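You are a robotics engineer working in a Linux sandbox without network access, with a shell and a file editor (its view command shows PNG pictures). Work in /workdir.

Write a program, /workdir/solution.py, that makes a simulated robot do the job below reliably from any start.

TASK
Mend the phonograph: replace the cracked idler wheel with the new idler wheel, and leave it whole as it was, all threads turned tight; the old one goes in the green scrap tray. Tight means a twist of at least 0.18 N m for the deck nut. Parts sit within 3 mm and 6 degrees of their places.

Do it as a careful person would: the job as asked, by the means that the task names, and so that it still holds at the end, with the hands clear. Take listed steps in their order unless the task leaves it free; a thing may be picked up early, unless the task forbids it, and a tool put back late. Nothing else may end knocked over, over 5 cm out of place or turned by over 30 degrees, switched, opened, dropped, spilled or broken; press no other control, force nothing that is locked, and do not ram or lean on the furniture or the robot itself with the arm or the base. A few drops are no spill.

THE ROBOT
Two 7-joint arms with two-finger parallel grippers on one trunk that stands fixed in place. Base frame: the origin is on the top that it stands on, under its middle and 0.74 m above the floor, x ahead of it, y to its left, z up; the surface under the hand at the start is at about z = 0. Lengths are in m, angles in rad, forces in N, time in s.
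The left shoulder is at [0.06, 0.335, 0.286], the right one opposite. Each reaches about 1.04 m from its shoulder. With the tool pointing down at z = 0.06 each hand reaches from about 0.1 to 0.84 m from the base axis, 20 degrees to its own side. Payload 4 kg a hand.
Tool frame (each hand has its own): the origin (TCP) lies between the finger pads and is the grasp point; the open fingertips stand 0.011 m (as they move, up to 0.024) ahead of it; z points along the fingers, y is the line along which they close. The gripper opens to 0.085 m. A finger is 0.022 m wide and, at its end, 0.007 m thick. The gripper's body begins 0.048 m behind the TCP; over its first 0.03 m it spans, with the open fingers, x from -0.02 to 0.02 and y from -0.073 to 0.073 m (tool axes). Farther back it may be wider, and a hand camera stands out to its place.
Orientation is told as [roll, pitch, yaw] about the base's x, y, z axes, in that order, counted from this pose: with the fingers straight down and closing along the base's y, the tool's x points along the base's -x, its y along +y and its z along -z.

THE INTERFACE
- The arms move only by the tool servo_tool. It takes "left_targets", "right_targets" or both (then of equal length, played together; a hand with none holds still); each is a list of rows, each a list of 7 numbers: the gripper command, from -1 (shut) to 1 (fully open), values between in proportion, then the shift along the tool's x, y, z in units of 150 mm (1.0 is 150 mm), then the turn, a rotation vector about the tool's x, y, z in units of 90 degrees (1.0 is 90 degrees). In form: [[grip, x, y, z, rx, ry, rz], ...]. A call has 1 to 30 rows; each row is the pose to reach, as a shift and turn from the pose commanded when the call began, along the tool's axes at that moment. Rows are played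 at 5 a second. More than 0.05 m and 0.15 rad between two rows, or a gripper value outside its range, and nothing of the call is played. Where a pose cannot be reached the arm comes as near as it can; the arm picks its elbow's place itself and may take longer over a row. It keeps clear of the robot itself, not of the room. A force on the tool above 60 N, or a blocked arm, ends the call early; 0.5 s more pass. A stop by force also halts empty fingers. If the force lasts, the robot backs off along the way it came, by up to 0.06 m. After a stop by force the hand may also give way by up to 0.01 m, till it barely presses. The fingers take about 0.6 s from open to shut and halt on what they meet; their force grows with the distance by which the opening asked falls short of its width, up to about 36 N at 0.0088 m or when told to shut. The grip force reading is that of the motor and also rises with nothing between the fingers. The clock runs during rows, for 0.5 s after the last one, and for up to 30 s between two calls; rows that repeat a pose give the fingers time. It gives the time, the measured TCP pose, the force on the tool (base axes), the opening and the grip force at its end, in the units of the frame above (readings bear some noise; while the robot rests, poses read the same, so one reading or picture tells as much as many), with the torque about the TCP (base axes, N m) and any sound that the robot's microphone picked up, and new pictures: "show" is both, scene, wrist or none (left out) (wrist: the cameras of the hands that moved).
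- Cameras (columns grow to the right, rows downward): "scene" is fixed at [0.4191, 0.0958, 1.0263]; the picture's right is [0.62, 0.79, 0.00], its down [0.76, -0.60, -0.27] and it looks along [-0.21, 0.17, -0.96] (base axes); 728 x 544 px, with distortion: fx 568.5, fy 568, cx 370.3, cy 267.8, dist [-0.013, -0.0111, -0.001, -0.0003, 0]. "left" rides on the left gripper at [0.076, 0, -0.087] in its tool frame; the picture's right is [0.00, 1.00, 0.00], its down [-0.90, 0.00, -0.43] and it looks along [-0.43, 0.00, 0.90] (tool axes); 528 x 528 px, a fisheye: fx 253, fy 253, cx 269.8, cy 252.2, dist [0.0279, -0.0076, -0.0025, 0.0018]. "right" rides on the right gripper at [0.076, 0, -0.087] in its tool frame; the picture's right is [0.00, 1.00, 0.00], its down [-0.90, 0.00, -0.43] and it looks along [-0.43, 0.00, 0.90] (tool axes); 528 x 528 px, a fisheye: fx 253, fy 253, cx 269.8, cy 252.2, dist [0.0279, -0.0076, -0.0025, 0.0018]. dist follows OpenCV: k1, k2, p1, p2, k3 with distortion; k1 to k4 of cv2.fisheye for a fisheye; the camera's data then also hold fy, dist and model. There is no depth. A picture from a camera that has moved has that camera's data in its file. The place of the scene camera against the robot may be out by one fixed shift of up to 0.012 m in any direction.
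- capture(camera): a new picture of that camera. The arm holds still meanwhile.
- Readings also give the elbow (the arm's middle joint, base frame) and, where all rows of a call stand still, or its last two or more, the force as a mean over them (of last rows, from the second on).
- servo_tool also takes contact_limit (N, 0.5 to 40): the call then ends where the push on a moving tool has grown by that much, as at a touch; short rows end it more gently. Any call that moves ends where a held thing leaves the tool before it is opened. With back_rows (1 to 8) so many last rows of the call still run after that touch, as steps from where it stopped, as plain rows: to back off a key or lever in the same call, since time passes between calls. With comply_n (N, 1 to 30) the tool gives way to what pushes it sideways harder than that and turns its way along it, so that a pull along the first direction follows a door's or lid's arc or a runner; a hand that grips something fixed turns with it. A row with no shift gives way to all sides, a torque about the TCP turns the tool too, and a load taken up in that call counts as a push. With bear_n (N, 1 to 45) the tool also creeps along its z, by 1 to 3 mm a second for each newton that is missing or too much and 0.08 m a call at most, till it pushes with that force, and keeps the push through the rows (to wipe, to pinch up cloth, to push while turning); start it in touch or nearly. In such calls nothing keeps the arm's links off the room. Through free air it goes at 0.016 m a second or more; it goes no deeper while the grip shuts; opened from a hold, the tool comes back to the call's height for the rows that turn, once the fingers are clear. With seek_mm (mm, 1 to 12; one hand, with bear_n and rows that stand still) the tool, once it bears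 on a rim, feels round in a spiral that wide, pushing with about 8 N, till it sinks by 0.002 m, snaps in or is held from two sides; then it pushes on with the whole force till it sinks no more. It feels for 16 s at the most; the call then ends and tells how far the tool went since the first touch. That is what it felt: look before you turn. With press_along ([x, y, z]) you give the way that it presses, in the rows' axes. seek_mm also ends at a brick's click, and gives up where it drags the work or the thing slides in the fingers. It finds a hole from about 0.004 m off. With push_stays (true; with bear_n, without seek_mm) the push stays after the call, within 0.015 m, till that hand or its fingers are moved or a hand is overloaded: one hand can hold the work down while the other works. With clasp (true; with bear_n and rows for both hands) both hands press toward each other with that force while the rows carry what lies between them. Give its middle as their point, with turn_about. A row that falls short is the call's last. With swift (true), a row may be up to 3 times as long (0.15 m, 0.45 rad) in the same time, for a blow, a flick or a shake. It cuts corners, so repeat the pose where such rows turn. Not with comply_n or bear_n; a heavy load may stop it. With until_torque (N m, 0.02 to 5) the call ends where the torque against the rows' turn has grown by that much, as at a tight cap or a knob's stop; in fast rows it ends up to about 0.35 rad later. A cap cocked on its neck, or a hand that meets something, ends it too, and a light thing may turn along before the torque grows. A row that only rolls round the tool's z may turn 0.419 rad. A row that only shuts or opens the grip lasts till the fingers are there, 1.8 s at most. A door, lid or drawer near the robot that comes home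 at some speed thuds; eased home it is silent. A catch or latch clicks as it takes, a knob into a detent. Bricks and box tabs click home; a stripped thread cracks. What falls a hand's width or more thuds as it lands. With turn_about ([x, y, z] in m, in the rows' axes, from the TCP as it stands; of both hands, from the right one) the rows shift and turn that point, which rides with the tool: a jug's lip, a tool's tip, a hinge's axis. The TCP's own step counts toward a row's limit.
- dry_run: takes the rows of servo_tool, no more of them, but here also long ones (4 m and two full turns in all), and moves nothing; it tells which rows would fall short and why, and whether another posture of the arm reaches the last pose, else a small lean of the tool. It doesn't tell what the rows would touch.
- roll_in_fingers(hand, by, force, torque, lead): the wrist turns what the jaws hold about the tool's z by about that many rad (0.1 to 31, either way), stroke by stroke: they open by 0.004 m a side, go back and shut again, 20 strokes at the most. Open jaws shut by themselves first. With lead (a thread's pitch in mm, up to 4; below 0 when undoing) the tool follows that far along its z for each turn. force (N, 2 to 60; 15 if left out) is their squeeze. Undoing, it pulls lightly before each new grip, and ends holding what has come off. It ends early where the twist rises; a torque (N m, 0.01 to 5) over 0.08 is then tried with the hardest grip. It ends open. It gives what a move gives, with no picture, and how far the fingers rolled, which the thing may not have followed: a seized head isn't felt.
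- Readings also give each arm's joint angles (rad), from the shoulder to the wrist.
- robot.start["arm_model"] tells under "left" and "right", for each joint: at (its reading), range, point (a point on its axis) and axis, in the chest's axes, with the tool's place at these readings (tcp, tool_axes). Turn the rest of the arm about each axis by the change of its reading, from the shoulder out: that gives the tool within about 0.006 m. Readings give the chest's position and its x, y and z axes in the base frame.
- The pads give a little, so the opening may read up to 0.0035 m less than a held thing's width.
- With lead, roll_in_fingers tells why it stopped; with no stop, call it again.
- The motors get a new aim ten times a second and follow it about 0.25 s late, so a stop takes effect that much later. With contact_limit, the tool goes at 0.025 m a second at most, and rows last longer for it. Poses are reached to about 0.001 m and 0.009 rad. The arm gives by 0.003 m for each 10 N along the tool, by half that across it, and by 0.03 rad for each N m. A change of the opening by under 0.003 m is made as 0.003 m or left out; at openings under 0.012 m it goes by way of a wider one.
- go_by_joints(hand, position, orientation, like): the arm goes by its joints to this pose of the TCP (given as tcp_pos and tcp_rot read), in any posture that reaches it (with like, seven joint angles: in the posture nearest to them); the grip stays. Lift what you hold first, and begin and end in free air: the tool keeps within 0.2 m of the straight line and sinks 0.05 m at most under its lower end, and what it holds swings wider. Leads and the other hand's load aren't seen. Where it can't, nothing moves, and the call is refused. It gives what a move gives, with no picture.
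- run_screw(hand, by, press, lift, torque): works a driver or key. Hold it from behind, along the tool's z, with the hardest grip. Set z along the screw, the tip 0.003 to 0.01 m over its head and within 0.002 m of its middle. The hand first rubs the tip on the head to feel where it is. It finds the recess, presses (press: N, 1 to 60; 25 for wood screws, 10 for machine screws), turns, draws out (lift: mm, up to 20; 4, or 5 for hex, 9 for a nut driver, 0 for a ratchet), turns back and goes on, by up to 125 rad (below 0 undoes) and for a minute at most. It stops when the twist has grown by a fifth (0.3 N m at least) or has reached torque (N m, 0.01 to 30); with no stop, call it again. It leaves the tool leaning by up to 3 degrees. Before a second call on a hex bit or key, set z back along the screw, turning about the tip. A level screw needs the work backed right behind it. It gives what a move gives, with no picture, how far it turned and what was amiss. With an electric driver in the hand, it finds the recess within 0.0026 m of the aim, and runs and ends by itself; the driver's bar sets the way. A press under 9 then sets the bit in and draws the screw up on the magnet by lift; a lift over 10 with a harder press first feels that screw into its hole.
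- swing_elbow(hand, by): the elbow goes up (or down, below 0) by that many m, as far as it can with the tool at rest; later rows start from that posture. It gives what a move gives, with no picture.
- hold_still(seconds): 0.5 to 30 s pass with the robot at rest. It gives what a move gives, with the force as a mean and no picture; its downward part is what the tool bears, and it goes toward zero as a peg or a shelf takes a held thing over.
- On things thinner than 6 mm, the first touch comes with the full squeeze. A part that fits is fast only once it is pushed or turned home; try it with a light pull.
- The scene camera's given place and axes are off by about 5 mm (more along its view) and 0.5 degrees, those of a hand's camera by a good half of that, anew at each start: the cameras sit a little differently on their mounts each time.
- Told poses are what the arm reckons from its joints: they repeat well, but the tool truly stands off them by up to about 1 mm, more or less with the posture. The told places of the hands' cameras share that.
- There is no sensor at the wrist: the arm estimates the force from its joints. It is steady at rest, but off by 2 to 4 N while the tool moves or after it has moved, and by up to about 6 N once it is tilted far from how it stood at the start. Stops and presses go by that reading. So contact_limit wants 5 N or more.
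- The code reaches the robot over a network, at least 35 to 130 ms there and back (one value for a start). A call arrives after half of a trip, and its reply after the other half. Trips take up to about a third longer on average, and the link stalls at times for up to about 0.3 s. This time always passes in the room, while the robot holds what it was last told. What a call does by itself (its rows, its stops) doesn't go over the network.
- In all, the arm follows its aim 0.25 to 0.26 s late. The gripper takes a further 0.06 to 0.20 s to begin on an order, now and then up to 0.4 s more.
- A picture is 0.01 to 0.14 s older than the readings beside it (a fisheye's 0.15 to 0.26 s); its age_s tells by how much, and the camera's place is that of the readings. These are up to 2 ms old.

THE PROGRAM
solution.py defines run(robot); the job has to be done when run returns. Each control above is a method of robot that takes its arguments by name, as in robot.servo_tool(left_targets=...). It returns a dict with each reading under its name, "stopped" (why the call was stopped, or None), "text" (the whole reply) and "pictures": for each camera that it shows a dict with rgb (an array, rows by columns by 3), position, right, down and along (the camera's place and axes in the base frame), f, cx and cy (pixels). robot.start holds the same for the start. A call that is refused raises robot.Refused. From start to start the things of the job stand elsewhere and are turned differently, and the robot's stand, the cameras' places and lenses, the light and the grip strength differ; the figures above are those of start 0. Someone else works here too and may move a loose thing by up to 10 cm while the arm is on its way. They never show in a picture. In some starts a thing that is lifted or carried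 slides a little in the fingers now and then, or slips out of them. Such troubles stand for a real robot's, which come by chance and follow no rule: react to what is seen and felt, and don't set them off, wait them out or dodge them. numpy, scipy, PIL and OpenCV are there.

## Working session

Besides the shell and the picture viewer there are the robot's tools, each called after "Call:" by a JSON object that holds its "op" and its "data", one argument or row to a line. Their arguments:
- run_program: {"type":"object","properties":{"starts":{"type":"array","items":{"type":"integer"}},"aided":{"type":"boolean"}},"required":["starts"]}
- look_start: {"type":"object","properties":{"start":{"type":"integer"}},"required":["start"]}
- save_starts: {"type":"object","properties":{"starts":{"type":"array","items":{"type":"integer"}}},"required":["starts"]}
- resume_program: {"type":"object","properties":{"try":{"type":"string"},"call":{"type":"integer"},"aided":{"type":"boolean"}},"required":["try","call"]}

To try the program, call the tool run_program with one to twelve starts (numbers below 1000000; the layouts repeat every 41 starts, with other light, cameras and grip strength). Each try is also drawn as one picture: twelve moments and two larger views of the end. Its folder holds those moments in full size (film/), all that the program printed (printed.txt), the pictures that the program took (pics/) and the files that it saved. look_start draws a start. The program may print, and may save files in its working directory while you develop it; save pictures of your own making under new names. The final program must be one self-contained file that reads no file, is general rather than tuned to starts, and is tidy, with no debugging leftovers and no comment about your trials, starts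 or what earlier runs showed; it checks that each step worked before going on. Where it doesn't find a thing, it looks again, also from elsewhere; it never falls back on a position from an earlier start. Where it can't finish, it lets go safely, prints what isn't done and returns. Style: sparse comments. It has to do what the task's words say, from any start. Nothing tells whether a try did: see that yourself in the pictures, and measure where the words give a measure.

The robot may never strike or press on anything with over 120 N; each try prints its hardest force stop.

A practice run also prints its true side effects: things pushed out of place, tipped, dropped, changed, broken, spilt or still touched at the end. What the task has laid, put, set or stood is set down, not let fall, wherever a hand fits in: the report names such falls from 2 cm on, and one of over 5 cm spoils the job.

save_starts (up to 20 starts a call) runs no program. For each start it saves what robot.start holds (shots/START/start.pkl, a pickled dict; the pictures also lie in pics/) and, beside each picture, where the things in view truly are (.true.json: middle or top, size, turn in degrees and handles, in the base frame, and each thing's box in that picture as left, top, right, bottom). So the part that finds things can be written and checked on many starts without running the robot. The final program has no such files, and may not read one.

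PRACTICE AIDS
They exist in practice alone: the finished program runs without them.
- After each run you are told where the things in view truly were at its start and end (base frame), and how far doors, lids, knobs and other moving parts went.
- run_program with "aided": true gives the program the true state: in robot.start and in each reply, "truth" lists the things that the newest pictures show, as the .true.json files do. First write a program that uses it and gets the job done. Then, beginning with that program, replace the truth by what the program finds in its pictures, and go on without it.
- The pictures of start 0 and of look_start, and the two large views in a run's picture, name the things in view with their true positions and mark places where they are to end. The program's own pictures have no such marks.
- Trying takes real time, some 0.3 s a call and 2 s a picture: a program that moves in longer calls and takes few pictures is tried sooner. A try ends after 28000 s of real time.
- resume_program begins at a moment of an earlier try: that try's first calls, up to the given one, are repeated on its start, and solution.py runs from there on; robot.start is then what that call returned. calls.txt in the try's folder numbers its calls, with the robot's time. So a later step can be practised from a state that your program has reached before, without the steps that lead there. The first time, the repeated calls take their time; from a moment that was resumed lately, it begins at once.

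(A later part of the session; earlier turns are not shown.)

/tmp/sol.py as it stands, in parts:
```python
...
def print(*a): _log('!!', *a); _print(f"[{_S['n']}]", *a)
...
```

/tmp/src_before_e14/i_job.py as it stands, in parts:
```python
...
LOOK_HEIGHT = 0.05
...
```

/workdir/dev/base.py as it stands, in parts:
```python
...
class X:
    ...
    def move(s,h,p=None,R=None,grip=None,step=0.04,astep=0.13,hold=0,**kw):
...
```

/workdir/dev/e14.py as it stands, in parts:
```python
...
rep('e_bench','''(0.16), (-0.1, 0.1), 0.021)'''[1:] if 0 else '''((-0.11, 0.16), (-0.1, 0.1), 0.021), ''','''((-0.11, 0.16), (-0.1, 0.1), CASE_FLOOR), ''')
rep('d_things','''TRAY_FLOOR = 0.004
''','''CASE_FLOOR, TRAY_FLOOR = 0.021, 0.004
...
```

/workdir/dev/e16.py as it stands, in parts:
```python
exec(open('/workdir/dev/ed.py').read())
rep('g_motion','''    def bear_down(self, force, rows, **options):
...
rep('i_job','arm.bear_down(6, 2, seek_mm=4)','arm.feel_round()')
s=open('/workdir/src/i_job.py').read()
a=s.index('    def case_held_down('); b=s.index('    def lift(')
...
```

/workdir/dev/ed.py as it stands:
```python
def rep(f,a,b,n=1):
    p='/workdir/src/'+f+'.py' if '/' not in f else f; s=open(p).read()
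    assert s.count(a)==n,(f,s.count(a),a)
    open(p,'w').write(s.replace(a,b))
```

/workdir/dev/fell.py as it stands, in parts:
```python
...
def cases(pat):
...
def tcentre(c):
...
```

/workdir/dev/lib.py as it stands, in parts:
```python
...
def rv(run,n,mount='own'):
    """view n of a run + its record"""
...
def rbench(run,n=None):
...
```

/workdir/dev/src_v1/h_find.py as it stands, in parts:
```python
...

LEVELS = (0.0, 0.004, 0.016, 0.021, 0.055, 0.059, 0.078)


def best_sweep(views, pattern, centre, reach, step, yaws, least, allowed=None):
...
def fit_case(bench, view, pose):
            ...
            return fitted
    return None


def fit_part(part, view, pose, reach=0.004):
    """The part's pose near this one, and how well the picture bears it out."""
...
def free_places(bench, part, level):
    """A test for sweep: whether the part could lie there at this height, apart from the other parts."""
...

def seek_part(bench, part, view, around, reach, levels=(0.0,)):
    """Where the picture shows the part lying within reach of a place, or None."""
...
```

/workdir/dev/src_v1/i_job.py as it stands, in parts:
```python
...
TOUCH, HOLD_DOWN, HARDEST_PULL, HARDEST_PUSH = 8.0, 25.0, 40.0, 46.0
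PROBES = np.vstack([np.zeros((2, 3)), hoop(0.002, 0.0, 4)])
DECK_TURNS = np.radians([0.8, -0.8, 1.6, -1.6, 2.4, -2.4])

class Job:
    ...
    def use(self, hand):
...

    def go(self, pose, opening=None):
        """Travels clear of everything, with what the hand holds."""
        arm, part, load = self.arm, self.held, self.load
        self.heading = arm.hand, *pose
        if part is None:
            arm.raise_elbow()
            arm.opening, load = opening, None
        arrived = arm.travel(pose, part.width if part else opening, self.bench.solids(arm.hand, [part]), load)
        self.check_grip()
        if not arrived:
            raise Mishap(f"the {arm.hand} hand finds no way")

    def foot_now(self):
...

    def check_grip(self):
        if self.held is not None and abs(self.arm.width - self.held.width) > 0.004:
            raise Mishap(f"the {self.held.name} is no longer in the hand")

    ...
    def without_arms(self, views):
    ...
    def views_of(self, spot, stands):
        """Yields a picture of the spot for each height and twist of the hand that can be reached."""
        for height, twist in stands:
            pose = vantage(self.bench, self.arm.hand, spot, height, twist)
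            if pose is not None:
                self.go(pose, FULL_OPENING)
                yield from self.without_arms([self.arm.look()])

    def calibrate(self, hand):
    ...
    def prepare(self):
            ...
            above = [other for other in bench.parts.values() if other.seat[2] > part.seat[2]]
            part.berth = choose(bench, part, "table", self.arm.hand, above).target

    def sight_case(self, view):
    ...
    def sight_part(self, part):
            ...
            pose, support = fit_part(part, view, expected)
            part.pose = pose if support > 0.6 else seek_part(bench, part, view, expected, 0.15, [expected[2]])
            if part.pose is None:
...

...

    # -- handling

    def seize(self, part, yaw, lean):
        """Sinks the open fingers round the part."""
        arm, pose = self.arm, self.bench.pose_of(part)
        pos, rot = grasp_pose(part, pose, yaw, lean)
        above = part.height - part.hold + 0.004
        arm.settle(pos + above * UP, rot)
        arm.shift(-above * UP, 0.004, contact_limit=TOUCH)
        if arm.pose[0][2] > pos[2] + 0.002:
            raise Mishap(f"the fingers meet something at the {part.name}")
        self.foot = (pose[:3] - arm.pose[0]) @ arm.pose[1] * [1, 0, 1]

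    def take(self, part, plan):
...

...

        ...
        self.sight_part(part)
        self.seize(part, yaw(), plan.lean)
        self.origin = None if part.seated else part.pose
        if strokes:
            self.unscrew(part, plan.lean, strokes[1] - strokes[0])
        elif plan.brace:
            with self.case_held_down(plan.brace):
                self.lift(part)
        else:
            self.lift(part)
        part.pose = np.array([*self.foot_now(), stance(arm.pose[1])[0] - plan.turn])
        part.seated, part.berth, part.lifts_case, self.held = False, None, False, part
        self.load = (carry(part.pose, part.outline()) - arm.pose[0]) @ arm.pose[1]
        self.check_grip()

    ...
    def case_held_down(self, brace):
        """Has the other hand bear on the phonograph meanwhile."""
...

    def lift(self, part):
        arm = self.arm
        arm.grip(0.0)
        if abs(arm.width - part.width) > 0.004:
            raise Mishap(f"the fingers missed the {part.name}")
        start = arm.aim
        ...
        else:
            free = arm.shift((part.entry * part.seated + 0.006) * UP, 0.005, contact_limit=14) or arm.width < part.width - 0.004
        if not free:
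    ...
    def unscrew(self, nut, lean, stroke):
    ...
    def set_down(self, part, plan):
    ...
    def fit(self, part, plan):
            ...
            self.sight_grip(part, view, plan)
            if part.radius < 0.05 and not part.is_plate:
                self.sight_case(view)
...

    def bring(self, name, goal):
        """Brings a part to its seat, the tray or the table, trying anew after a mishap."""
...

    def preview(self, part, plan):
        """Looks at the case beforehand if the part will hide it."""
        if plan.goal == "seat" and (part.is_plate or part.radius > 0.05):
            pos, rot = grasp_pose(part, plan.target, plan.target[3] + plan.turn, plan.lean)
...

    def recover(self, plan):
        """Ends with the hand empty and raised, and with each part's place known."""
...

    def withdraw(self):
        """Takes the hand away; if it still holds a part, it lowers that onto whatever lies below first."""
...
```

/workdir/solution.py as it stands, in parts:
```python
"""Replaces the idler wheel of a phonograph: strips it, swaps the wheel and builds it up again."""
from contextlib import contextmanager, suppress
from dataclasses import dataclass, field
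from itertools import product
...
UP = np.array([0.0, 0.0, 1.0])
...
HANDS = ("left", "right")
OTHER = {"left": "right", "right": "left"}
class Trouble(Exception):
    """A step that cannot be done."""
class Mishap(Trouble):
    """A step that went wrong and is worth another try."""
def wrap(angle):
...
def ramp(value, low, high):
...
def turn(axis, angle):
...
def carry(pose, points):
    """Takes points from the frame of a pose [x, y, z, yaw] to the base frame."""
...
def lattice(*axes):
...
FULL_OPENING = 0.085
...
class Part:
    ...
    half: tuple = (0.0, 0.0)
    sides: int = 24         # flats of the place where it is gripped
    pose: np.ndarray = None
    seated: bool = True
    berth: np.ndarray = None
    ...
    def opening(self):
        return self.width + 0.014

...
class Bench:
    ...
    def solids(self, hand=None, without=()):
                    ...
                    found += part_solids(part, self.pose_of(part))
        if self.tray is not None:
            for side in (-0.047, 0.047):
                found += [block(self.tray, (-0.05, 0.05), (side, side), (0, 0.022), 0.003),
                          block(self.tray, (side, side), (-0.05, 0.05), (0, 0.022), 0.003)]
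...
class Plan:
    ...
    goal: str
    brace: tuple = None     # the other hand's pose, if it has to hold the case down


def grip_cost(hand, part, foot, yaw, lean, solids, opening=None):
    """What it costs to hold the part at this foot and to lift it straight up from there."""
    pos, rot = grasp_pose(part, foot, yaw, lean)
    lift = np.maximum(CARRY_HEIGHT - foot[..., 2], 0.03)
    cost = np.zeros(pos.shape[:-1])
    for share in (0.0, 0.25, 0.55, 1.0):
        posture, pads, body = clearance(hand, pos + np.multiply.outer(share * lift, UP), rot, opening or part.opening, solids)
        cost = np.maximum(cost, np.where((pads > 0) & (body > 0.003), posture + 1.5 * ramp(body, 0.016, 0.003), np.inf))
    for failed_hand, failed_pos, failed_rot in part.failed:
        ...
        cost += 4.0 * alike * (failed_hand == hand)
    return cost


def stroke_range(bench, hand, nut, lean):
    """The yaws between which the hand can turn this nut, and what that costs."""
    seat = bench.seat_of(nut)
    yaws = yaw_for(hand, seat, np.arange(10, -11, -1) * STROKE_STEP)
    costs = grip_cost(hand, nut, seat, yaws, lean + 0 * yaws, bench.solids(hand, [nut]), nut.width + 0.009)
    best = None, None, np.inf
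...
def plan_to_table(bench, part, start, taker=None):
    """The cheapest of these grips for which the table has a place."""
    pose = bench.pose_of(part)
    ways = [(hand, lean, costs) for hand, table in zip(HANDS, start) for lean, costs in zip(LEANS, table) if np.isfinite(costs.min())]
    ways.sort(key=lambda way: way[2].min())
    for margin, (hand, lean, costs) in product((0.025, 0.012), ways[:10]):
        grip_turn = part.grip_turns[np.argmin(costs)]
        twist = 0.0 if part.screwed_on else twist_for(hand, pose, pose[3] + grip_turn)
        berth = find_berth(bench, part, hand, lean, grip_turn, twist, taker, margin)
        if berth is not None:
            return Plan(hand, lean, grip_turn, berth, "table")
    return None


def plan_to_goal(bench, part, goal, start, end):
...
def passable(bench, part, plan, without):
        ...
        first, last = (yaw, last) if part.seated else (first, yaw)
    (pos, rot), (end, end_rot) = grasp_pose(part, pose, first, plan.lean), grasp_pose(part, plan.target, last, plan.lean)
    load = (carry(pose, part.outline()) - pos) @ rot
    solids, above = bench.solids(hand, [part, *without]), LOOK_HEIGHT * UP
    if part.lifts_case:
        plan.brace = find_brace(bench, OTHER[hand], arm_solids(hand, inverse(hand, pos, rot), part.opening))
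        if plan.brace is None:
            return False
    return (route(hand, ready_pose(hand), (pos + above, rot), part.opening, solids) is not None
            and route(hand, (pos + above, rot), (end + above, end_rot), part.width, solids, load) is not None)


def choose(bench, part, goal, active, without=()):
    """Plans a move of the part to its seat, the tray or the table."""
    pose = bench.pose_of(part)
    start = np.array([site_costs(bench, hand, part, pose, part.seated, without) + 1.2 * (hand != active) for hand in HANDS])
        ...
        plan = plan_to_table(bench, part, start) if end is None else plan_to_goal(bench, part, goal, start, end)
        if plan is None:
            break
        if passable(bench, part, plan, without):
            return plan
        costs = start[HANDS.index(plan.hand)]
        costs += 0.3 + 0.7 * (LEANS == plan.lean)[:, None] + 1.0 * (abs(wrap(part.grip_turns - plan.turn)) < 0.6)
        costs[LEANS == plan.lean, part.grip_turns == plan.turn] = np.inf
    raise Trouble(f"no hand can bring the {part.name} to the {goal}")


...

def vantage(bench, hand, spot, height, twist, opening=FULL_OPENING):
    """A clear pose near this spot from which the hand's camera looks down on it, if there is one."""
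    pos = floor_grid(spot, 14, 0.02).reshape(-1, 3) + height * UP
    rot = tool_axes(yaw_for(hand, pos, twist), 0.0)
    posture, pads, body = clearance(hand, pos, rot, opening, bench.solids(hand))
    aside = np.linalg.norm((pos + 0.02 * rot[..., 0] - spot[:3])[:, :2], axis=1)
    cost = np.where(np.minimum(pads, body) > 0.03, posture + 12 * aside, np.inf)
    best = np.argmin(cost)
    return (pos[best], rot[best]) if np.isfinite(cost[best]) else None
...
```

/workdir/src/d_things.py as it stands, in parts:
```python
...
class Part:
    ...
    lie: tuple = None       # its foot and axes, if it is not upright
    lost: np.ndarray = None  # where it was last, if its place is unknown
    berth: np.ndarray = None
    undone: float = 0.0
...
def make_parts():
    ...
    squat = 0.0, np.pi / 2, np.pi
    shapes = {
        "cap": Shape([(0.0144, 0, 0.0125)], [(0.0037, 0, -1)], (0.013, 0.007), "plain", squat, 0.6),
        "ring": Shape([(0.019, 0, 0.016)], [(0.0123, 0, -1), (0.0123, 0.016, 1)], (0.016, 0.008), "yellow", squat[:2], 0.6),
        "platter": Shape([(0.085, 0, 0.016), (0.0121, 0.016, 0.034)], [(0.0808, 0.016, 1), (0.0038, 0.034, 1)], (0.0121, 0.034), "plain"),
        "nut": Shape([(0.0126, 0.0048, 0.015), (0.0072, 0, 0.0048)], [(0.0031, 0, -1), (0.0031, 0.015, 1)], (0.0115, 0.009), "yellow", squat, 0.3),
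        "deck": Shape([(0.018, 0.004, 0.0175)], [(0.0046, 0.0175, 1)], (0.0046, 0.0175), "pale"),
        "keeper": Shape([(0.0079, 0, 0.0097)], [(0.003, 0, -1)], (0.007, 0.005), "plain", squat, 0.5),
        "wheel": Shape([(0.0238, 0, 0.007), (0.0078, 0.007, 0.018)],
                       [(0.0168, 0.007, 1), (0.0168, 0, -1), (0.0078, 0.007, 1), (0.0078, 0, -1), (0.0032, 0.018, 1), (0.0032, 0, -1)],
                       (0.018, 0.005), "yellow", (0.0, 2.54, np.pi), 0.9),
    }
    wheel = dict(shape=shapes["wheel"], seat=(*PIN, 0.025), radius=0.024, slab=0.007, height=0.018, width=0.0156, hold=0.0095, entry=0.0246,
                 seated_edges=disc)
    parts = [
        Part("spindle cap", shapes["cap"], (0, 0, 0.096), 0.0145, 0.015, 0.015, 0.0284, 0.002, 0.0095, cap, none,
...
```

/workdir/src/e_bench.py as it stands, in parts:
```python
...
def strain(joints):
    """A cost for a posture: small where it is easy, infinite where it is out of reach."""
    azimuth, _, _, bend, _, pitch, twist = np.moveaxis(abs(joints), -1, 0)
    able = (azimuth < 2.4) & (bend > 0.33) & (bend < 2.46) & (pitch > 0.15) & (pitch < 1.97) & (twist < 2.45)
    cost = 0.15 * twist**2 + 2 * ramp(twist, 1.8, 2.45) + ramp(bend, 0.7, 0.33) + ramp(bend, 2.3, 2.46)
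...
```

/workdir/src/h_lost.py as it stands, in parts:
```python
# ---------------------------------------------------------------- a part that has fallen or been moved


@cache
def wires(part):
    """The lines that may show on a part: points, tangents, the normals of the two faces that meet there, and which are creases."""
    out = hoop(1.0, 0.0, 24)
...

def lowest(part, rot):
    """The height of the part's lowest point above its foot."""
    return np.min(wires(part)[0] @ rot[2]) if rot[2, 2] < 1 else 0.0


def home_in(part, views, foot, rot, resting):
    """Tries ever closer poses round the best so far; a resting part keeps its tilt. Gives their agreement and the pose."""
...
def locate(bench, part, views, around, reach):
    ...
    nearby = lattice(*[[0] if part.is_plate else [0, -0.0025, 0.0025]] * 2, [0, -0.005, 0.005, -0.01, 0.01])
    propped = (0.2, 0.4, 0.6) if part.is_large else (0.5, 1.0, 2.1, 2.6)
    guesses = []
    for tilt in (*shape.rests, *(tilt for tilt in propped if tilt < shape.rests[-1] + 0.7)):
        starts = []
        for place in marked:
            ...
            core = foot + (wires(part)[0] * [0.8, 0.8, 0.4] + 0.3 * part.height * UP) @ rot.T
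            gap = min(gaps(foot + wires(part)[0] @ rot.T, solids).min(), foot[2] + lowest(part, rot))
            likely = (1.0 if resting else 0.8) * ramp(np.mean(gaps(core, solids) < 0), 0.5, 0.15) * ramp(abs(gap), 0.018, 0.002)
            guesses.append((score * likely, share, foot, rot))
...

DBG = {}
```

```bash
cd /workdir; cat > /tmp/e1.py <<'EOF'
exec(open('/workdir/dev/ed.py').read())
rep('a_head','from dataclasses import dataclass, field','from dataclasses import dataclass, field, replace')
# things
rep('d_things','''    sides: int = 24         # flats of the place where it is gripped
''','''    sides: int = 24         # flats of the place where it is gripped
    slack: float = 0.014    # by which the fingers open wider than that
''')
rep('d_things','return self.width + 0.014','return self.width + self.slack')
rep('d_things','''    lost: np.ndarray = None  # where it was last, if its place is unknown
''','''    lost: tuple = None      # its last known pose, if it has to be sought
''')
rep('d_things','''    shapes = {
        "cap": Shape([(0.0144, 0, 0.0125)], [(0.0037, 0, -1)], (0.013, 0.007), "plain", squat, 0.6),
        "ring": Shape([(0.019, 0, 0.016)], [(0.0123, 0, -1), (0.0123, 0.016, 1)], (0.016, 0.008), "yellow", squat[:2], 0.6),
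        "platter": Shape([(0.085, 0, 0.016), (0.0121, 0.016, 0.034)], [(0.0808, 0.016, 1), (0.0038, 0.034, 1)], (0.0121, 0.034), "plain"),
        "nut": Shape([(0.0126, 0.0048, 0.015), (0.0072, 0, 0.0048)], [(0.0031, 0, -1), (0.0031, 0.015, 1)], (0.0115, 0.009), "yellow", squat, 0.3),
''','''    shapes = {
        "cap": Shape([(0.0144, 0, 0.0125)], [(0.0037, 0, -1)], (0.013, 0.007), "plain", squat, 0.6),
        "ring": Shape([(0.019, 0, 0.016)], [(0.0123, 0, -1), (0.0123, 0.016, 1)], (0.016, 0.008), "yellow", squat[:2], 0.6),
        "platter": Shape([(0.085, 0, 0.016), (0.0121, 0.016, 0.034)], [(0.0808, 0.016, 1), (0.0038, 0.034, 1)],
                         (0.0121, 0.034), "plain"),
        "nut": Shape([(0.0126, 0.0048, 0.015), (0.0072, 0, 0.0048)], [(0.0031, 0, -1), (0.0031, 0.015, 1)],
                     (0.0115, 0.009), "yellow", squat, 0.3),
''')
rep('d_things','''                       [(0.0168, 0.007, 1), (0.0168, 0, -1), (0.0078, 0.007, 1), (0.0078, 0, -1), (0.0032, 0.018, 1), (0.0032, 0, -1)],
                       (0.018, 0.005), "yellow", (0.0, 2.54, np.pi), 0.9),
    }
    wheel = dict(shape=shapes["wheel"], seat=(*PIN, 0.025), radius=0.024, slab=0.007, height=0.018, width=0.0156, hold=0.0095, entry=0.0246,
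                 seated_edges=disc)
''','''                       [(0.0168, 0.007, 1), (0.0078, 0.007, 1), (0.0032, 0.018, 1), *((r, 0, -1) for r in (0.0168, 0.0078, 0.0032))],
                       (0.018, 0.005), "yellow", (0.0, 2.54, np.pi), 0.9),
    }
    wheel = dict(shape=shapes["wheel"], seat=(*PIN, 0.025), radius=0.024, slab=0.007, height=0.018, width=0.0156, hold=0.0095,
                 entry=0.0246, seated_edges=disc)
''')
# bench
rep('e_bench','''        if self.tray is not None:
            for side''','''        if self.tray is not None:
            found.append(block(self.tray, (-0.05, 0.05), (-0.05, 0.05), (0, TRAY_FLOOR)))
            for side''')
# plan
rep('f_plan','''    brace: tuple = None     # the other hand's pose, if it has to hold the case down
''','''    brace: tuple = None     # the other hand's pose, if it has to hold the case down
    pinch: tuple = None     # for a fallen part: a copy of it with this grip's measures, the tool's pose, its foot and its outline
''')
rep('f_plan','''def grip_cost(hand, part, foot, yaw, lean, solids, opening=None):
    """What it costs to hold the part at this foot and to lift it straight up from there."""
    pos, rot = grasp_pose(part, foot, yaw, lean)
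    lift = np.maximum(CARRY_HEIGHT - foot[..., 2], 0.03)
    cost = np.zeros(pos.shape[:-1])
    for share in (0.0, 0.25, 0.55, 1.0):
        posture, pads, body = clearance(hand, pos + np.multiply.outer(share * lift, UP), rot, opening or part.opening, solids)
''','''def lift_cost(hand, part, pos, rot, level, solids, opening=None):
    """What it costs to hold a part that lies at this level with this pose of the tool, and to lift it straight up."""
    lift = np.maximum(CARRY_HEIGHT - level, 0.03)
    cost = np.zeros(pos.shape[:-1])
    for share in (0.0, 0.25, 0.55, 1.0):
        posture, pads, body = clearance(hand, pos + np.multiply.outer(share * lift, UP), rot, opening or part.opening, solids)
''')
rep('f_plan','''    return cost


def stroke_range''','''    return cost


def grip_cost(hand, part, foot, yaw, lean, solids, opening=None):
    return lift_cost(hand, part, *grasp_pose(part, foot, yaw, lean), foot[..., 2], solids, opening)


def stroke_range''')
rep('f_plan','''    (pos, rot), (end, end_rot) = grasp_pose(part, pose, first, plan.lean), grasp_pose(part, plan.target, last, plan.lean)
    load = (carry(pose, part.outline()) - pos) @ rot
    solids, above = bench.solids(hand, [part, *without]), LOOK_HEIGHT * UP
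    if part.lifts_case:
        plan.brace = find_brace(bench, OTHER[hand], arm_solids(hand, inverse(hand, pos, rot), part.opening))
        if plan.brace is None:
            return False
    return (route(hand, ready_pose(hand), (pos + above, rot), part.opening, solids) is not None
            and route(hand, (pos + above, rot), (end + above, end_rot), part.width, solids, load) is not None)


def choose(bench, part, goal, active, without=()):
    """Plans a move of the part to its seat, the tray or the table."""
''','''    pos, rot = grasp_pose(part, pose, first, plan.lean)
    if part.lifts_case:
        plan.brace = find_brace(bench, OTHER[hand], arm_solids(hand, inverse(hand, pos, rot), part.opening))
        if plan.brace is None:
            return False
    return has_way(hand, part, (pos, rot), grasp_pose(part, plan.target, last, plan.lean), bench.solids(hand, [part, *without]),
                   (carry(pose, part.outline()) - pos) @ rot)


def has_way(hand, part, start, end, solids, load):
    start, end = ((pos + LOOK_HEIGHT * UP, rot) for pos, rot in (start, end))
    return (route(hand, ready_pose(hand), start, part.opening, solids) is not None
            and route(hand, start, end, part.width, solids, load) is not None)


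def choose(bench, part, goal, active, without=()):
    """Plans a move of the upright part to its seat, the tray or the table; None if there is no such move."""
''')
rep('f_plan','''        if plan is None:
            break
        if passable(bench, part, plan, without):
            return plan
''','''        if plan is None or passable(bench, part, plan, without):
            return plan
''')
rep('f_plan','''    raise Trouble(f"no hand can bring the {part.name} to the {goal}")
''','''    return None
''')
rep('f_plan','''def vantage(bench, hand, spot, height, twist, opening=FULL_OPENING):
    """A clear pose near this spot from which the hand's camera looks down on it, if there is one."""
    pos = floor_grid(spot, 14, 0.02).reshape(-1, 3) + height * UP
    rot = tool_axes(yaw_for(hand, pos, twist), 0.0)
    posture, pads, body = clearance(hand, pos, rot, opening, bench.solids(hand))
    aside = np.linalg.norm((pos + 0.02 * rot[..., 0] - spot[:3])[:, :2], axis=1)
    cost = np.where(np.minimum(pads, body) > 0.03, posture + 12 * aside, np.inf)
''','''def vantage(bench, hand, spot, height, twist, aside=0.0):
    """A clear pose from which the hand's camera looks down on the spot, or on it from this far aside, if there is one."""
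    pos = floor_grid(spot, 14, 0.02).reshape(-1, 3) + height * UP
    rot = tool_axes(yaw_for(hand, pos, twist), 0.0)
    posture, pads, body = clearance(hand, pos, rot, FULL_OPENING, bench.solids(hand))
    miss = np.linalg.norm((pos + rot @ [0.02, aside, 0] - spot[:3])[:, :2], axis=1)
    cost = np.where(np.minimum(pads, body) > 0.03, posture + 12 * miss, np.inf)
''')
# find
rep('h_find','''LEVELS = (0.0, 0.004, 0.016, 0.021, 0.055, 0.059, 0.078)

''','')
s=open('/workdir/src/h_find.py').read()
s=s[:s.index('def seek_part')]+'''def seek_part(bench, part, view, around, reach):
    """Where the picture shows the upright part within reach of a pose and at its level, or None."""
    step, level = 0.005 if part.is_large else 0.002, around[2]
    yaws = around[3] + ALL_YAWS[23:68] if part.is_plate else (around[3],)
    pattern = [(tone, points + level * UP) for tone, points in (part.pattern[:-1] if level else part.pattern)]
    allowed = free_places(bench, part, level)
    guess = best_sweep([view], pattern, around, reach, step, yaws, 0.4, allowed)
    if guess is None:
        return None
    pose, support = fit_part(part, view, guess + [0, 0, level, 0], min(4 * step, 0.015))
    return pose if support > 0.5 and allowed(pose[:3] * [1, 1, 0], 0) else None


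'''
s=s.replace('things\n\n\n\n','things\n\n\n')
open('/workdir/src/h_find.py','w').write(s)
# lost
rep('h_lost','''# ---------------------------------------------------------------- a part that has fallen or been moved

''','''# ---------------------------------------------------------------- a part that has fallen

LEVELS = (0.0, 0.004, 0.016, 0.021, 0.055, 0.059, 0.078)
STEEP_LEANS = np.radians(np.arange(-48, 69, 4))

''')
rep('h_lost','''def lowest(part, rot):
    """The height of the part's lowest point above its foot."""
    return np.min(wires(part)[0] @ rot[2]) if rot[2, 2] < 1 else 0.0


''','')
rep('h_lost','''    propped = (0.2, 0.4, 0.6) if part.is_large else (0.5, 1.0, 2.1, 2.6)
    guesses = []
    for tilt in (*shape.rests, *(tilt for tilt in propped if tilt < shape.rests[-1] + 0.7)):
''','''    propped = (0.2, 0.4, 0.6) if part.is_large else [tilt for tilt in (0.5, 1.0, 2.1, 2.6) if tilt < shape.rests[-1]]
    guesses = []
    for tilt in (*shape.rests, *propped):
''')
rep('h_lost','''            gap = min(gaps(foot + wires(part)[0] @ rot.T, solids).min(), foot[2] + lowest(part, rot))
''','''            body = foot + wires(part)[0] @ rot.T
            gap = min(gaps(body, solids).min(), body[:, 2].min())
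''')
rep('h_lost','''

DBG = {}''','''

def on_pin(bench, part, views):
    """Whether the pictures show that the part has fallen back onto its pin."""
    seat = bench.seat_of(part) + [0, 0, THREAD * (part.fastening == "thread"), 0]
    fits = [fit_part(part, view, seat, 0.003) for view in views]
    return sum(support > 0.55 and np.linalg.norm((pose - seat)[:2]) < 0.002 for pose, support in fits) >= 2


def lay(bench, part, foot, rot):
    """Notes where the lost part has been found, at the exact height of what it lies on if that is known."""
    if rot[:2, 0] @ turn(2, part.lost[3])[:2, 0] < 0:
        rot = rot @ turn(2, np.pi)
    upright = rot[2, 2] > 0.9995
    low = foot[2] + (0.0 if upright else np.min(wires(part)[0] @ rot[2]))
    below = (foot + part.height / 2 * rot[:, 2]) * [1, 1, 0]
    levels = [level for level in LEVELS if abs(level - low) < 0.004 and free_places(bench, part, level)(below, 0)]
    if levels:
        foot = foot + (levels[-1] - low) * UP
    if levels and upright:
        part.pose = np.array([*foot, np.arctan2(rot[1, 0], rot[0, 0]) if part.is_plate else part.lost[3]])
    else:
        part.lie = foot, rot


def pinches(foot, axis, radius, low, high):
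    """Poses of the tool whose fingers close across a drum with this axis, with their costs, and their fingertips' corners."""
    yaws = np.arctan2(axis[1], axis[0]) + np.arange(0, 2 * np.pi, np.pi / 8 if abs(axis[2]) > 0.997 else np.pi)
    yaw, lean, aside, depth = lattice(yaws, STEEP_LEANS, [-0.009, -0.005, 0, 0.005, 0.009], [-0.001, 0.002, 0.005, 0.008]).T
    rot, tip = tool_axes(yaw, lean), fingertip(2 * radius)
    pos = foot + (low + high) / 2 * axis - aside[:, None] * rot[..., 0] - (tip - depth)[:, None] * rot[..., 2]
    x, _, z = np.moveaxis((foot + np.linspace(low + 0.001, high - 0.001, 5)[:, None] * axis - pos[:, None]) @ rot, -1, 0)
    bite = np.minimum(0.011 - abs(x), tip - z)
    cost = np.where(bite.max(1) > 0.0025, 3 * ramp(bite, 0.005, 0).mean(1) + 2 * ramp(bite.max(1), 0.006, 0.0025) + lean**2, np.inf)
    return pos, rot, cost, np.array([[-0.011, 0, tip], [0.011, 0, tip]])


def releases(shape, tilt, axes, loads, tips):
    """For some grips: what it costs to let go at each lean, so that the part ends upright or at least nearer to that."""
    up = tool_axes(0.0, STEEP_LEANS)[:, 2].T
    left = abs(wrap(np.arctan2(axes[:, :1], -axes[:, 2:]) - STEEP_LEANS))
    cost = np.where(left < shape.topple + 0.036, 1.5 * left / (shape.topple + 0.036), np.inf)
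    for rest in shape.rests[1:]:
        if rest < tilt - 0.4:
            cost = np.minimum(cost, np.where(abs(left - rest) < 0.15, 5 + 5 * abs(left - rest), np.inf))
    fall = (loads @ up).min(1) - (tips @ up).min(0)
    return np.where(fall < 0.012, cost + ramp(fall, 0, 0.008) + STEEP_LEANS**2, np.inf)


def rescue_grips(bench, part, foot, rot, active):
    """Yields the best grips on a fallen part: cost, hand, its copy for that grip, the tool's pose, and the lean to let go at."""
    body = foot + wires(part)[0][::3] @ rot.T
    level = body[:, 2].min()
    for drum in part.shape.drums[part.radius > 0.05:]:
        pos, tool, cost, tips = pinches(foot, rot[:, 2], *drum)
        keep = np.isfinite(cost) & (pos[:, 2] + (tool[:, 2] @ tips.T).min(1) > level + 0.001)
        pos, tool, cost = pos[keep], tool[keep], cost[keep]
        endings = releases(part.shape, np.arccos(np.clip(rot[2, 2], -1, 1)), rot[:, 2] @ tool, (body - pos[:, None]) @ tool, tips)
        cost = cost + endings.min(1, initial=np.inf)
        for hand, slack in product(HANDS, (0.014, 0.007)):
            held = replace(part, width=2 * drum[0], slack=slack)
            solids = bench.solids(hand, [part]) + fallen_solids(part, foot, rot)
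            posture, pads, _ = clearance(hand, pos, tool, held.width + 0.002, solids)
            able = np.flatnonzero(np.isfinite(cost + posture) & (pads > 0))
            total = cost[able] + lift_cost(hand, held, pos[able], tool[able], level, solids) + 150 * (0.014 - slack)
            seen = set()
            for i, value in sorted(zip(able, total + 0.7 * (hand != active)), key=lambda grip: grip[1]):
                if np.isfinite(value) and tool[i].tobytes() not in seen:
                    seen.add(tool[i].tobytes())
                    yield value, hand, held, (pos[i], tool[i]), STEEP_LEANS[np.argmin(endings[i])]


def plan_rescue(bench, part, active):
    """Plans to pick up a part that lies askew or hemmed in, and to stand it on a free place."""
    foot, rot = part.lie or (part.pose[:3], turn(2, part.pose[3]))
    grips = sorted(rescue_grips(bench, part, foot, rot, active), key=lambda grip: grip[0])
    for margin, (_, hand, held, (pos, tool), lean) in product((0.025, 0.012), grips[:8] + grips[8:80:6]):
        ending = tool_axes(0.0, lean)
        load = (foot + wires(part)[0][::3] @ rot.T - pos) @ tool
        tip = ending[2] @ [-0.011 * np.sign(lean), 0, fingertip(held.width)]
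        base = min(np.min(load @ ending[2]), tip)
        held = replace(held, hold=max(tip - base, 0.001))
        heading = ending @ tool.T @ rot
        grip_turn = -np.arctan2(heading[1, 0], heading[0, 0])
        taker = (hand, stance(tool)[1]) if heading[2, 2] < 0.5 else None
        berth = find_berth(bench, held, hand, lean, grip_turn, twist_for(hand, pos, stance(tool)[0]), taker, margin)
        if berth is not None and has_way(hand, held, (pos, tool), grasp_pose(held, berth, berth[3] + grip_turn, lean),
                                         bench.solids(hand, [part]), load):
            resting = np.r_[ending[:2] @ load.mean(0), base] @ ending
            return Plan(hand, lean, grip_turn, berth, "table", pinch=(held, (pos, tool), resting, load))
    return None


DBG = {}''')
# job
rep('i_job','''DECK_TURNS = ''','''SLANTS = [(0.0, 0.11), (0.0, -0.11), (1.5, -0.11), (1.5, 0.11)]
DECK_TURNS = ''')
rep('i_job','''        """Yields a picture of the spot for each height and twist of the hand that can be reached."""
        for height, twist in stands:
            pose = vantage(self.bench, self.arm.hand, spot, height, twist)
            if pose is not None:
                self.go(pose, FULL_OPENING)
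                yield from self.without_arms([self.arm.look()])
''','''        """Yields a picture of the spot for each stand of the hand that can be reached."""
        for stand in stands:
            pose = vantage(self.bench, self.arm.hand, spot, *stand)
            if pose is not None:
                with suppress(Mishap):
                    self.go(pose, FULL_OPENING)
                    yield from self.without_arms([self.arm.look()])
''')
rep('i_job','''            part.berth = choose(bench, part, "table", self.arm.hand, above).target
''','''            plan = choose(bench, part, "table", self.arm.hand, above)
            if plan is None:
                raise Trouble(f"there is no place for the {name}")
            part.berth = plan.target
''')
s=open('/workdir/src/i_job.py').read()
a=s.index('''            part.pose = pose if support > 0.6 else seek_part'''); b=s.index('    # -- handling')
s=s[:a]+'''            part.pose = pose if support > 0.6 else seek_part(bench, part, view, expected, 0.15)
            if part.pose is None:
                part.lost = expected
                raise Mishap(f"the {part.name} is gone from its place")
        change = bench.pose_of(part) - expected
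        if np.linalg.norm(change[:3]) > 0.012 or abs(wrap(change[3])) > 0.15:
            raise Mishap(f"the {part.name} is not where it was")

    def search(self, part):
        """Looks for a lost part round its last known place, and then farther off."""
        part.seated, part.pose, part.lie, part.undone = False, None, None, 0.0
        for offset in (np.zeros(3), *hoop(0.24, 0.0, 6)):
            if self.look_for(part, part.lost[:3] + offset):
                part.lost = None
                return
        raise Trouble(f"the {part.name} is not to be seen")

    def look_for(self, part, spot):
        """Looks round the spot from four sides, and again from close by at what seems to be the part."""
        bench = self.bench
        for close in (False, True):
            self.use(min(HANDS, key=lambda hand: abs(bearing(hand, spot)[1] - 0.45) + 0.15 * (hand != self.arm.hand)))
            height = max(spot[2] + 0.07 + part.size, 0.11) if close else 0.19
            views = list(self.views_of(spot, [(height, *slant) for slant in SLANTS]))
            if on_pin(bench, part, views):
                part.seated, part.undone = True, THREAD * (part.fastening == "thread")
                return True
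            lie = locate(bench, part, views, spot, 0.04 if close else 0.2) if len(views) > 1 else None
            if lie is None:
                return False
            spot = lie[0]
        lay(bench, part, *lie)
        return True

'''+s[b:]
a=s.index('    def bring('); b=s.index('    def preview(')
s=s[:a]+'''    def rescue(self, part, plan):
        """Stands a fallen part on the table; it has to be looked at afterwards."""
        arm, (held, (pos, rot), foot, load) = self.arm, plan.pinch
        self.go((pos + LOOK_HEIGHT * UP, rot), held.opening)
        part.lost = np.array([*pos + rot @ foot, stance(rot)[0] - plan.turn])
        self.sink(held, pos, rot, 0.025, 0.003)
        self.lift(held, LOOK_HEIGHT)
        part.pose = part.lie = None
        self.held, self.foot, self.load, self.origin = held, foot, load, None
        self.check_grip()
        self.set_down(held, plan)
        part.lost = held.pose

    def bring(self, name, goal):
        """Brings a part to its seat, the tray or the table, trying anew after a mishap."""
        bench, part, plan = self.bench, self.bench.parts[name], None
        for _ in range(14):
            try:
                if part.lost is not None:
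                    self.search(part)
                plan = None if part.lie else choose(bench, part, goal, self.arm.hand)
                if plan is None and not part.seated:
                    plan = plan_rescue(bench, part, self.arm.hand)
                if plan is None:
                    break
                self.use(plan.hand)
                if plan.pinch:
                    self.rescue(part, plan)
                    continue
                self.preview(part, plan)
                self.take(part, plan)
                if plan.goal == "seat":
                    self.fit(part, plan)
                else:
                    self.set_down(part, plan)
                if plan.goal == goal:
                    return
            except Mishap as mishap:
                print(f"Trying again: {mishap}.")
                part.failed.append(self.heading)
                self.recover(part, plan)
        raise Trouble(f"the {name} could not be brought to the {goal}")

'''+s[b:]
a=s.index('    def recover('); b=s.index('    def withdraw(')
s=s[:a]+'''    def recover(self, part, plan):
        """Ends with the hand empty and raised; a part that it had held has to be sought."""
        arm, held = self.arm, self.held
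        for margin in (0.025, None, 0.012, 0.012):
            if self.is_holding():
                twist = twist_for(arm.hand, arm.pose[0], stance(arm.pose[1])[0])
                berth = find_berth(self.bench, held, arm.hand, plan.lean, plan.turn, twist, margin=margin) if margin else self.origin
                if berth is not None:
                    with suppress(Mishap):
                        self.set_down(held, Plan(arm.hand, plan.lean, plan.turn, berth, "table"))
        if self.is_holding():
            raise Trouble(f"there is no place for the {part.name}")
        if held is not None:
            part.lost = np.array([*self.foot_now(), stance(arm.pose[1])[0] - plan.turn])
        self.held = None
        arm.grip(min(arm.width + 0.012, FULL_OPENING))
        arm.shift(0.025 * UP, 0.012)

'''+s[b:]
open('/workdir/src/i_job.py','w').write(s)
rep('i_job','''    def check_grip(self):
        if self.held is not None and abs(self.arm.width - self.held.width) > 0.004:
''','''    def is_holding(self):
        return self.held is not None and abs(self.arm.width - self.held.width) < 0.004

    def check_grip(self):
        if self.held is not None and not self.is_holding():
''')
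rep('i_job','''    def seize(self, part, yaw, lean):
        """Sinks the open fingers round the part."""
        arm, pose = self.arm, self.bench.pose_of(part)
        pos, rot = grasp_pose(part, pose, yaw, lean)
        above = part.height - part.hold + 0.004
        arm.settle(pos + above * UP, rot)
        arm.shift(-above * UP, 0.004, contact_limit=TOUCH)
        if arm.pose[0][2] > pos[2] + 0.002:
            raise Mishap(f"the fingers meet something at the {part.name}")
        self.foot = (pose[:3] - arm.pose[0]) @ arm.pose[1] * [1, 0, 1]
''','''    def sink(self, part, pos, rot, above, tolerance):
        """Sinks the open fingers round the part."""
        arm = self.arm
        arm.settle(pos + above * UP, rot)
        arm.shift(-above * UP, 0.004, contact_limit=TOUCH)
        if arm.pose[0][2] > pos[2] + tolerance:
            raise Mishap(f"the fingers meet something at the {part.name}")
''')
rep('i_job','''        self.seize(part, yaw(), plan.lean)
        self.origin = None if part.seated else part.pose
        if strokes:
            self.unscrew(part, plan.lean, strokes[1] - strokes[0])
        elif plan.brace:
            with self.case_held_down(plan.brace):
                self.lift(part)
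        else:
            self.lift(part)
        part.pose = np.array([*self.foot_now(), stance(arm.pose[1])[0] - plan.turn])
        part.seated, part.berth, part.lifts_case, self.held = False, None, False, part
''','''        pose = bench.pose_of(part)
        self.origin = part.lost = None if part.seated else pose
        self.sink(part, *grasp_pose(part, pose, yaw(), plan.lean), part.height - part.hold + 0.004, 0.002)
        self.foot = (pose[:3] - arm.pose[0]) @ arm.pose[1] * [1, 0, 1]
        if strokes:
            self.unscrew(part, plan.lean, strokes[1] - strokes[0])
        else:
            with self.case_held_down(plan.brace) if plan.brace else nullcontext():
                self.lift(part, part.entry * part.seated + 0.006)
        part.pose = np.array([*self.foot_now(), stance(arm.pose[1])[0] - plan.turn])
        part.seated, part.lost, part.berth, part.lifts_case, self.held = False, None, None, False, part
''')
rep('a_head','contextmanager, suppress','contextmanager, nullcontext, suppress')
rep('i_job','''    def lift(self, part):
        arm = self.arm
        arm.grip(0.0)
        if abs(arm.width - part.width) > 0.004:
            raise''','''    def lift(self, part, height):
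        arm = self.arm
        arm.grip(0.0)
        if abs(arm.width - part.width) > 0.004:
            part.lost = self.bench.pose_of(part)
            raise''')
rep('i_job','arm.shift((part.entry * part.seated + 0.006) * UP, 0.005, contact_limit=14)','arm.shift(height * UP, 0.005, contact_limit=14)')
rep('i_job','if part.radius < 0.05 and not part.is_plate:','if not part.is_large:')
rep('i_job','if plan.goal == "seat" and (part.is_plate or part.radius > 0.05):','if plan.goal == "seat" and part.is_large:')
rep('d_things','    lost: tuple = None      # its last known pose, if it has to be sought','    lost: np.ndarray = None  # its last known pose, if it has to be sought')
EOF
python /tmp/e1.py && dev/mk.sh final && python dev/unused.py; cp dev/final_v1.py solution.py; python - <<'EOF'
import pickle
s=pickle.load(open('/workdir/shots/0/start.pkl','rb'))
for h in('left','right'): print([j['range'] for j in s['arm_model'][h]['joints']] if isinstance(s['arm_model'][h],dict) and 'joints' in s['arm_model'][h] else s['arm_model'][h])
EOF
```

```text
2024 solution.py
unused global run
unused local rescue arm
undefined set()
longest 135 14
wood 9; table 9; plain 11; pale 7; dark 2; red 3; green 3; yellow 9; blue 2; cap 2; ring 2; platter 7; nut 2; deck 2; keeper 2; wheel 3; {'at': [-0.02304, 0.44785, 0.70284, 1.37375, -0.29025, 1.42262, -2.42339], 'range': [[-3.05433, 3.05433], [-2.19911, 2.19911], [-3.05433, 3.05433], [0.03491, 2.53073], [-3.05433, 3.05433], [-2.04204, 2.04204], [-3.05433, 3.05433]], 'point': [[0.06, 0.33, -0.1283], [0.0599, 0.3354, 0.0], [0.1508, 0.3439, 0.1897], [0.2457, 0.3412, 0.3775], [0.4047, 0.4721, 0.345], [0.4836, 0.541, 0.3294], [0.4841, 0.5405, 0.1619]], 'axis': [[0.0, 0.0, -1.0], [-0.0231, 0.9997, 0.0], [0.4329, 0.01, 0.9014], [-0.6001, 0.7494, 0.2799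], [0.7444, 0.6512, -0.1475], [-0.6588, 0.7523, -0.0033], [0.0022, -0.0024, -1.0]], 'slides': [False, False, False, False, False, False, False], 'tcp': [0.4845, 0.5401, 0.0199], 'tool_axes': [[-1.0, -0.001, -0.0022], [-0.001, 1.0, -0.0024], [0.0022, -0.0024, -1.0]]}
{'at': [0.81908, 0.36949, -0.00017, 1.3097, 0.00035, 1.46293, 2.32234], 'range': [[-3.05433, 3.05433], [-2.19911, 2.19911], [-3.05433, 3.05433], [0.03491, 2.53073], [-3.05433, 3.05433], [-2.04204, 2.04204], [-3.05433, 3.05433]], 'point': [[0.06, -0.33, -0.1283], [0.0639, -0.3337, 0.0], [0.1205, -0.2825, 0.1962], [0.1677, -0.2227, 0.3924], [0.3045, -0.0669, 0.3699], [0.3763, 0.0101, 0.3584], [0.3762, 0.0101, 0.191]], 'axis': [[0.0, 0.0, 1.0], [-0.7305, 0.6829, 0.0], [-0.2466, -0.2638, -0.9325], [-0.7306, 0.6828, 0.0], [-0.6788, -0.7263, 0.1081], [-0.7306, 0.6828, -0.0003], [0.0001, 0.0005, 1.0]], 'slides': [False, False, False, False, False, False, False], 'tcp': [0.3761, 0.0101, 0.0489], 'tool_axes': [[-1.0, 0.0001, 0.0001], [0.0001, 1.0, -0.0005], [-0.0001, -0.0005, -1.0]]}
```

```bash
cd /workdir; cat > /tmp/e2.py <<'EOF'
exec(open('/workdir/dev/ed.py').read())
rep('i_job','arm, (held, (pos, rot), foot, load) = self.arm, plan.pinch','held, (pos, rot), foot, load = plan.pinch')
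rep('i_job','''    def go(self, pose, opening=None):
        """Travels clear of everything, with what the hand holds."""
''','''    def go(self, pose, opening=None):
        if not self.gets_to(pose, opening):
            raise Mishap(f"the {self.arm.hand} hand finds no way")

    def gets_to(self, pose, opening):
        """Travels clear of everything, with what the hand holds."""
''')
rep('i_job','''        if not arrived:
            raise Mishap(f"the {arm.hand} hand finds no way")
''','''        return arrived
''')
rep('i_job','''            if pose is not None:
                with suppress(Mishap):
                    self.go(pose, FULL_OPENING)
                    yield from self.without_arms([self.arm.look()])
''','''            if pose is not None and self.gets_to(pose, FULL_OPENING):
                yield from self.without_arms([self.arm.look()])
''')
rep('h_lost','for drum in part.shape.drums[part.radius > 0.05:]:','for drum in (drum for drum in part.shape.drums if 2 * drum[0] < FULL_OPENING):')
rep('e_bench','''    azimuth, _, _, bend, _, pitch, twist = np.moveaxis(abs(joints), -1, 0)
    able = (azimuth < 2.4) & (bend > 0.33) & (bend < 2.46) & (pitch''','''    azimuth, _, _, bend, roll, pitch, twist = np.moveaxis(abs(joints), -1, 0)
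    able = (azimuth < 2.4) & (bend > 0.33) & (bend < 2.46) & (roll < 2.0) & (pitch''')
EOF
python /tmp/e2.py; cat > dev/l2.py <<'EOF'
import sys; argv=sys.argv; __name__='x'
exec(open('/workdir/dev/fell.py').read())
def job(a):
    i,c=a
    b=rbench(c['run'],c['ns'][0]); part=b.parts[c['name']]
    vs=[rv(c['run'],n) for n in c['ns']]; p=tcentre(c); t=time.time()
    part.seated,part.pose,part.lost=False,None,c['around']
    s=f"{i} {c['run'][4:]} {c['name']:12s} tilt {c['tilt']:3d} z {c['true'][2]:.3f}"
    if on_pin(b,part,vs): print(s,'ON PIN',flush=True); return
    r=locate(b,part,vs,np.r_[p+[0.01,-0.01,0],0],0.04)
    if r is None: print(s,'NONE',flush=True); return
    lay(b,part,*r); s+=f" t {time.time()-t:.1f} "+('lie %.0f'%np.degrees(np.arccos(part.lie[1][2,2].clip(-1,1))) if part.lie else 'pose z %.3f'%part.pose[2]); t=time.time()
    plan=plan_rescue(b,part,'left'); s+=f" t {time.time()-t:.1f}"
    if plan:
        h,(pos,tool),foot,load=plan.pinch; f0,r0=part.lie or (part.pose[:3],np.eye(3))
        s+=f" {plan.hand} w {h.width*1e3:.0f}+{h.slack*1e3:.0f} hold {h.hold*1e3:.0f} L {np.degrees(stance(tool)[1]):.0f}->{np.degrees(plan.lean):.0f} left {np.degrees(np.arccos((tool_axes(0,plan.lean)@tool.T@r0)[2,2].clip(-1,1))):.0f} mid {((f0+part.height/2*r0[:,2]-pos)@tool*1e3-[0,0,fingertip(h.width)*1e3]).round()} to {plan.target[:2]}"
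    else: s+=' NO PLAN'
    print(s,flush=True)
cs=list(enumerate(cases(argv[1])))
if len(argv)>2: cs=[cs[int(k)] for k in argv[2:]]
cv2.setNumThreads(1)
import multiprocessing as mp
__name__='__main__'; job.__module__='__main__'
with mp.get_context('fork').Pool(2) as P: P.map(job,cs,1)
EOF
OMP_NUM_THREADS=1 python dev/l2.py '025_*' 2>&1 | sort -n
```

```text
0 start100 deck plate   tilt   0 z 0.000 t 4.7 pose z 0.000 t 12.9 NO PLAN
1 start100 new wheel    tilt  28 z 0.052 t 3.0 lie 27 t 2.5 left w 48+14 hold 1 L 4->-8 left 15 mid [ -2.   0. -13.] to [ 0.55 -0.11]
2 start101 adaptor ring tilt   0 z 0.000 t 1.5 pose z 0.000 t 7.7 left w 38+14 hold 2 L -8->-8 left 0 mid [ 0. -0. -5.] to [0.62 0.23]
3 start101 platter      tilt   0 z 0.000 t 2.2 pose z 0.000 t 10.7 left w 24+14 hold 16 L 12->12 left 0 mid [-7. -0. -0.] to [0.76 0.23]
4 start101 front nut    tilt   0 z 0.065 ON PIN
5 start101 keeper cap   tilt   0 z 0.045 ON PIN
6 start101 old wheel    tilt 180 z 0.000 t 2.4 lie 180 t 6.3 left w 48+14 hold 6 L 8->-28 left 144 mid [ 4. -0. -3.] to [0.58 0.05]
7 start102 spindle cap  tilt 180 z 0.000 t 1.7 lie 180 t 2.9 left w 29+14 hold 1 L -36->52 left 92 mid [ 6.  0. -1.] to [0.61 0.27]
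8 start102 adaptor ring tilt   0 z 0.000 t 1.4 pose z 0.000 t 5.6 left w 38+14 hold 3 L 0->0 left 0 mid [ 5. -0. -5.] to [0.61 0.28]
9 start102 platter      tilt   0 z 0.062 ON PIN
10 start102 deck plate   tilt  17 z 0.000 t 4.3 lie 16 t 1.8 NO PLAN
11 start103 adaptor ring tilt  37 z 0.075 t 1.5 lie 36 t 1.3 left w 38+14 hold 1 L 16->-16 left 4 mid [ 5. -0. -8.] to [ 0.22 -0.05]
12 start104 spindle cap  tilt 180 z 0.078 t 1.8 lie 180 t 3.5 left w 29+14 hold 1 L -36->52 left 92 mid [ 6. -0. -1.] to [ 0.49 -0.02]
13 start105 spindle cap  tilt  84 z -0.005 t 1.7 lie 90 t 0.8 left w 29+14 hold 1 L -16->40 left 34 mid [ 1.  0. -8.] to [0.58 0.15]
14 start106 front nut    tilt   0 z 0.055 t 2.2 pose z 0.055 t 6.5 left w 25+14 hold 2 L 0->0 left 0 mid [ 0.  0. -6.] to [ 0.18 -0.15]
15 start106 front nut    tilt 180 z 0.055 t 2.2 lie 180 t 5.6 left w 25+14 hold 1 L -20->68 left 92 mid [ 4.  0. -4.] to [0.58 0.16]
16 start106 platter      tilt   0 z 0.000 t 2.1 pose z 0.000 t 13.6 left w 24+14 hold 15 L 20->20 left 0 mid [-8. -0. -0.] to [0.63 0.21]
17 start107 adaptor ring tilt   0 z 0.000 t 1.4 pose z 0.000 t 9.5 left w 38+14 hold 3 L 0->0 left 0 mid [-5.  0. -5.] to [0.55 0.12]
18 start107 rear nut     tilt 180 z 0.000 t 2.1 lie 0 t 4.1 left w 25+14 hold 2 L -40->-40 left 0 mid [ 7.  0. -3.] to [0.47 0.17]
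19 start108 deck plate   tilt   0 z 0.000 t 4.3 pose z 0.000 t 37.3 NO PLAN
20 start108 keeper cap   tilt   0 z 0.022 t 1.9 pose z 0.021 t 1.5 left w 16+14 hold 3 L 12->12 left 0 mid [5. 0. 1.] to [ 0.16 -0.22]
21 start109 adaptor ring tilt   0 z 0.000 t 1.5 pose z 0.000 t 7.0 left w 38+14 hold 2 L -4->-4 left 0 mid [-0.  0. -5.] to [0.33 0.09]
22 start109 platter      tilt   0 z 0.000 t 2.1 pose z 0.000 t 17.4 left w 24+14 hold 17 L 0->0 left 0 mid [-5.  0.  0.] to [0.3  0.13]
23 start109 front nut    tilt   0 z 0.000 t 2.1 pose z 0.000 t 8.9 left w 25+14 hold 2 L 4->4 left 0 mid [-5.  0. -6.] to [0.31 0.09]
24 start110 deck plate   tilt   0 z 0.000 t 3.9 pose z 0.000 t 14.1 left w 36+14 hold 2 L -16->-16 left 0 mid [ 5.  0. -3.] to [0.22 0.24]
25 start110 old wheel    tilt 146 z 0.009 t 2.2 lie 146 t 0.6 NO PLAN
26 start111 deck plate   tilt   5 z 0.000 t 4.1 lie 5 t 0.8 left w 36+14 hold 5 L -8->-4 left 1 mid [ 0. -0. -3.] to [0.08 0.67]
```

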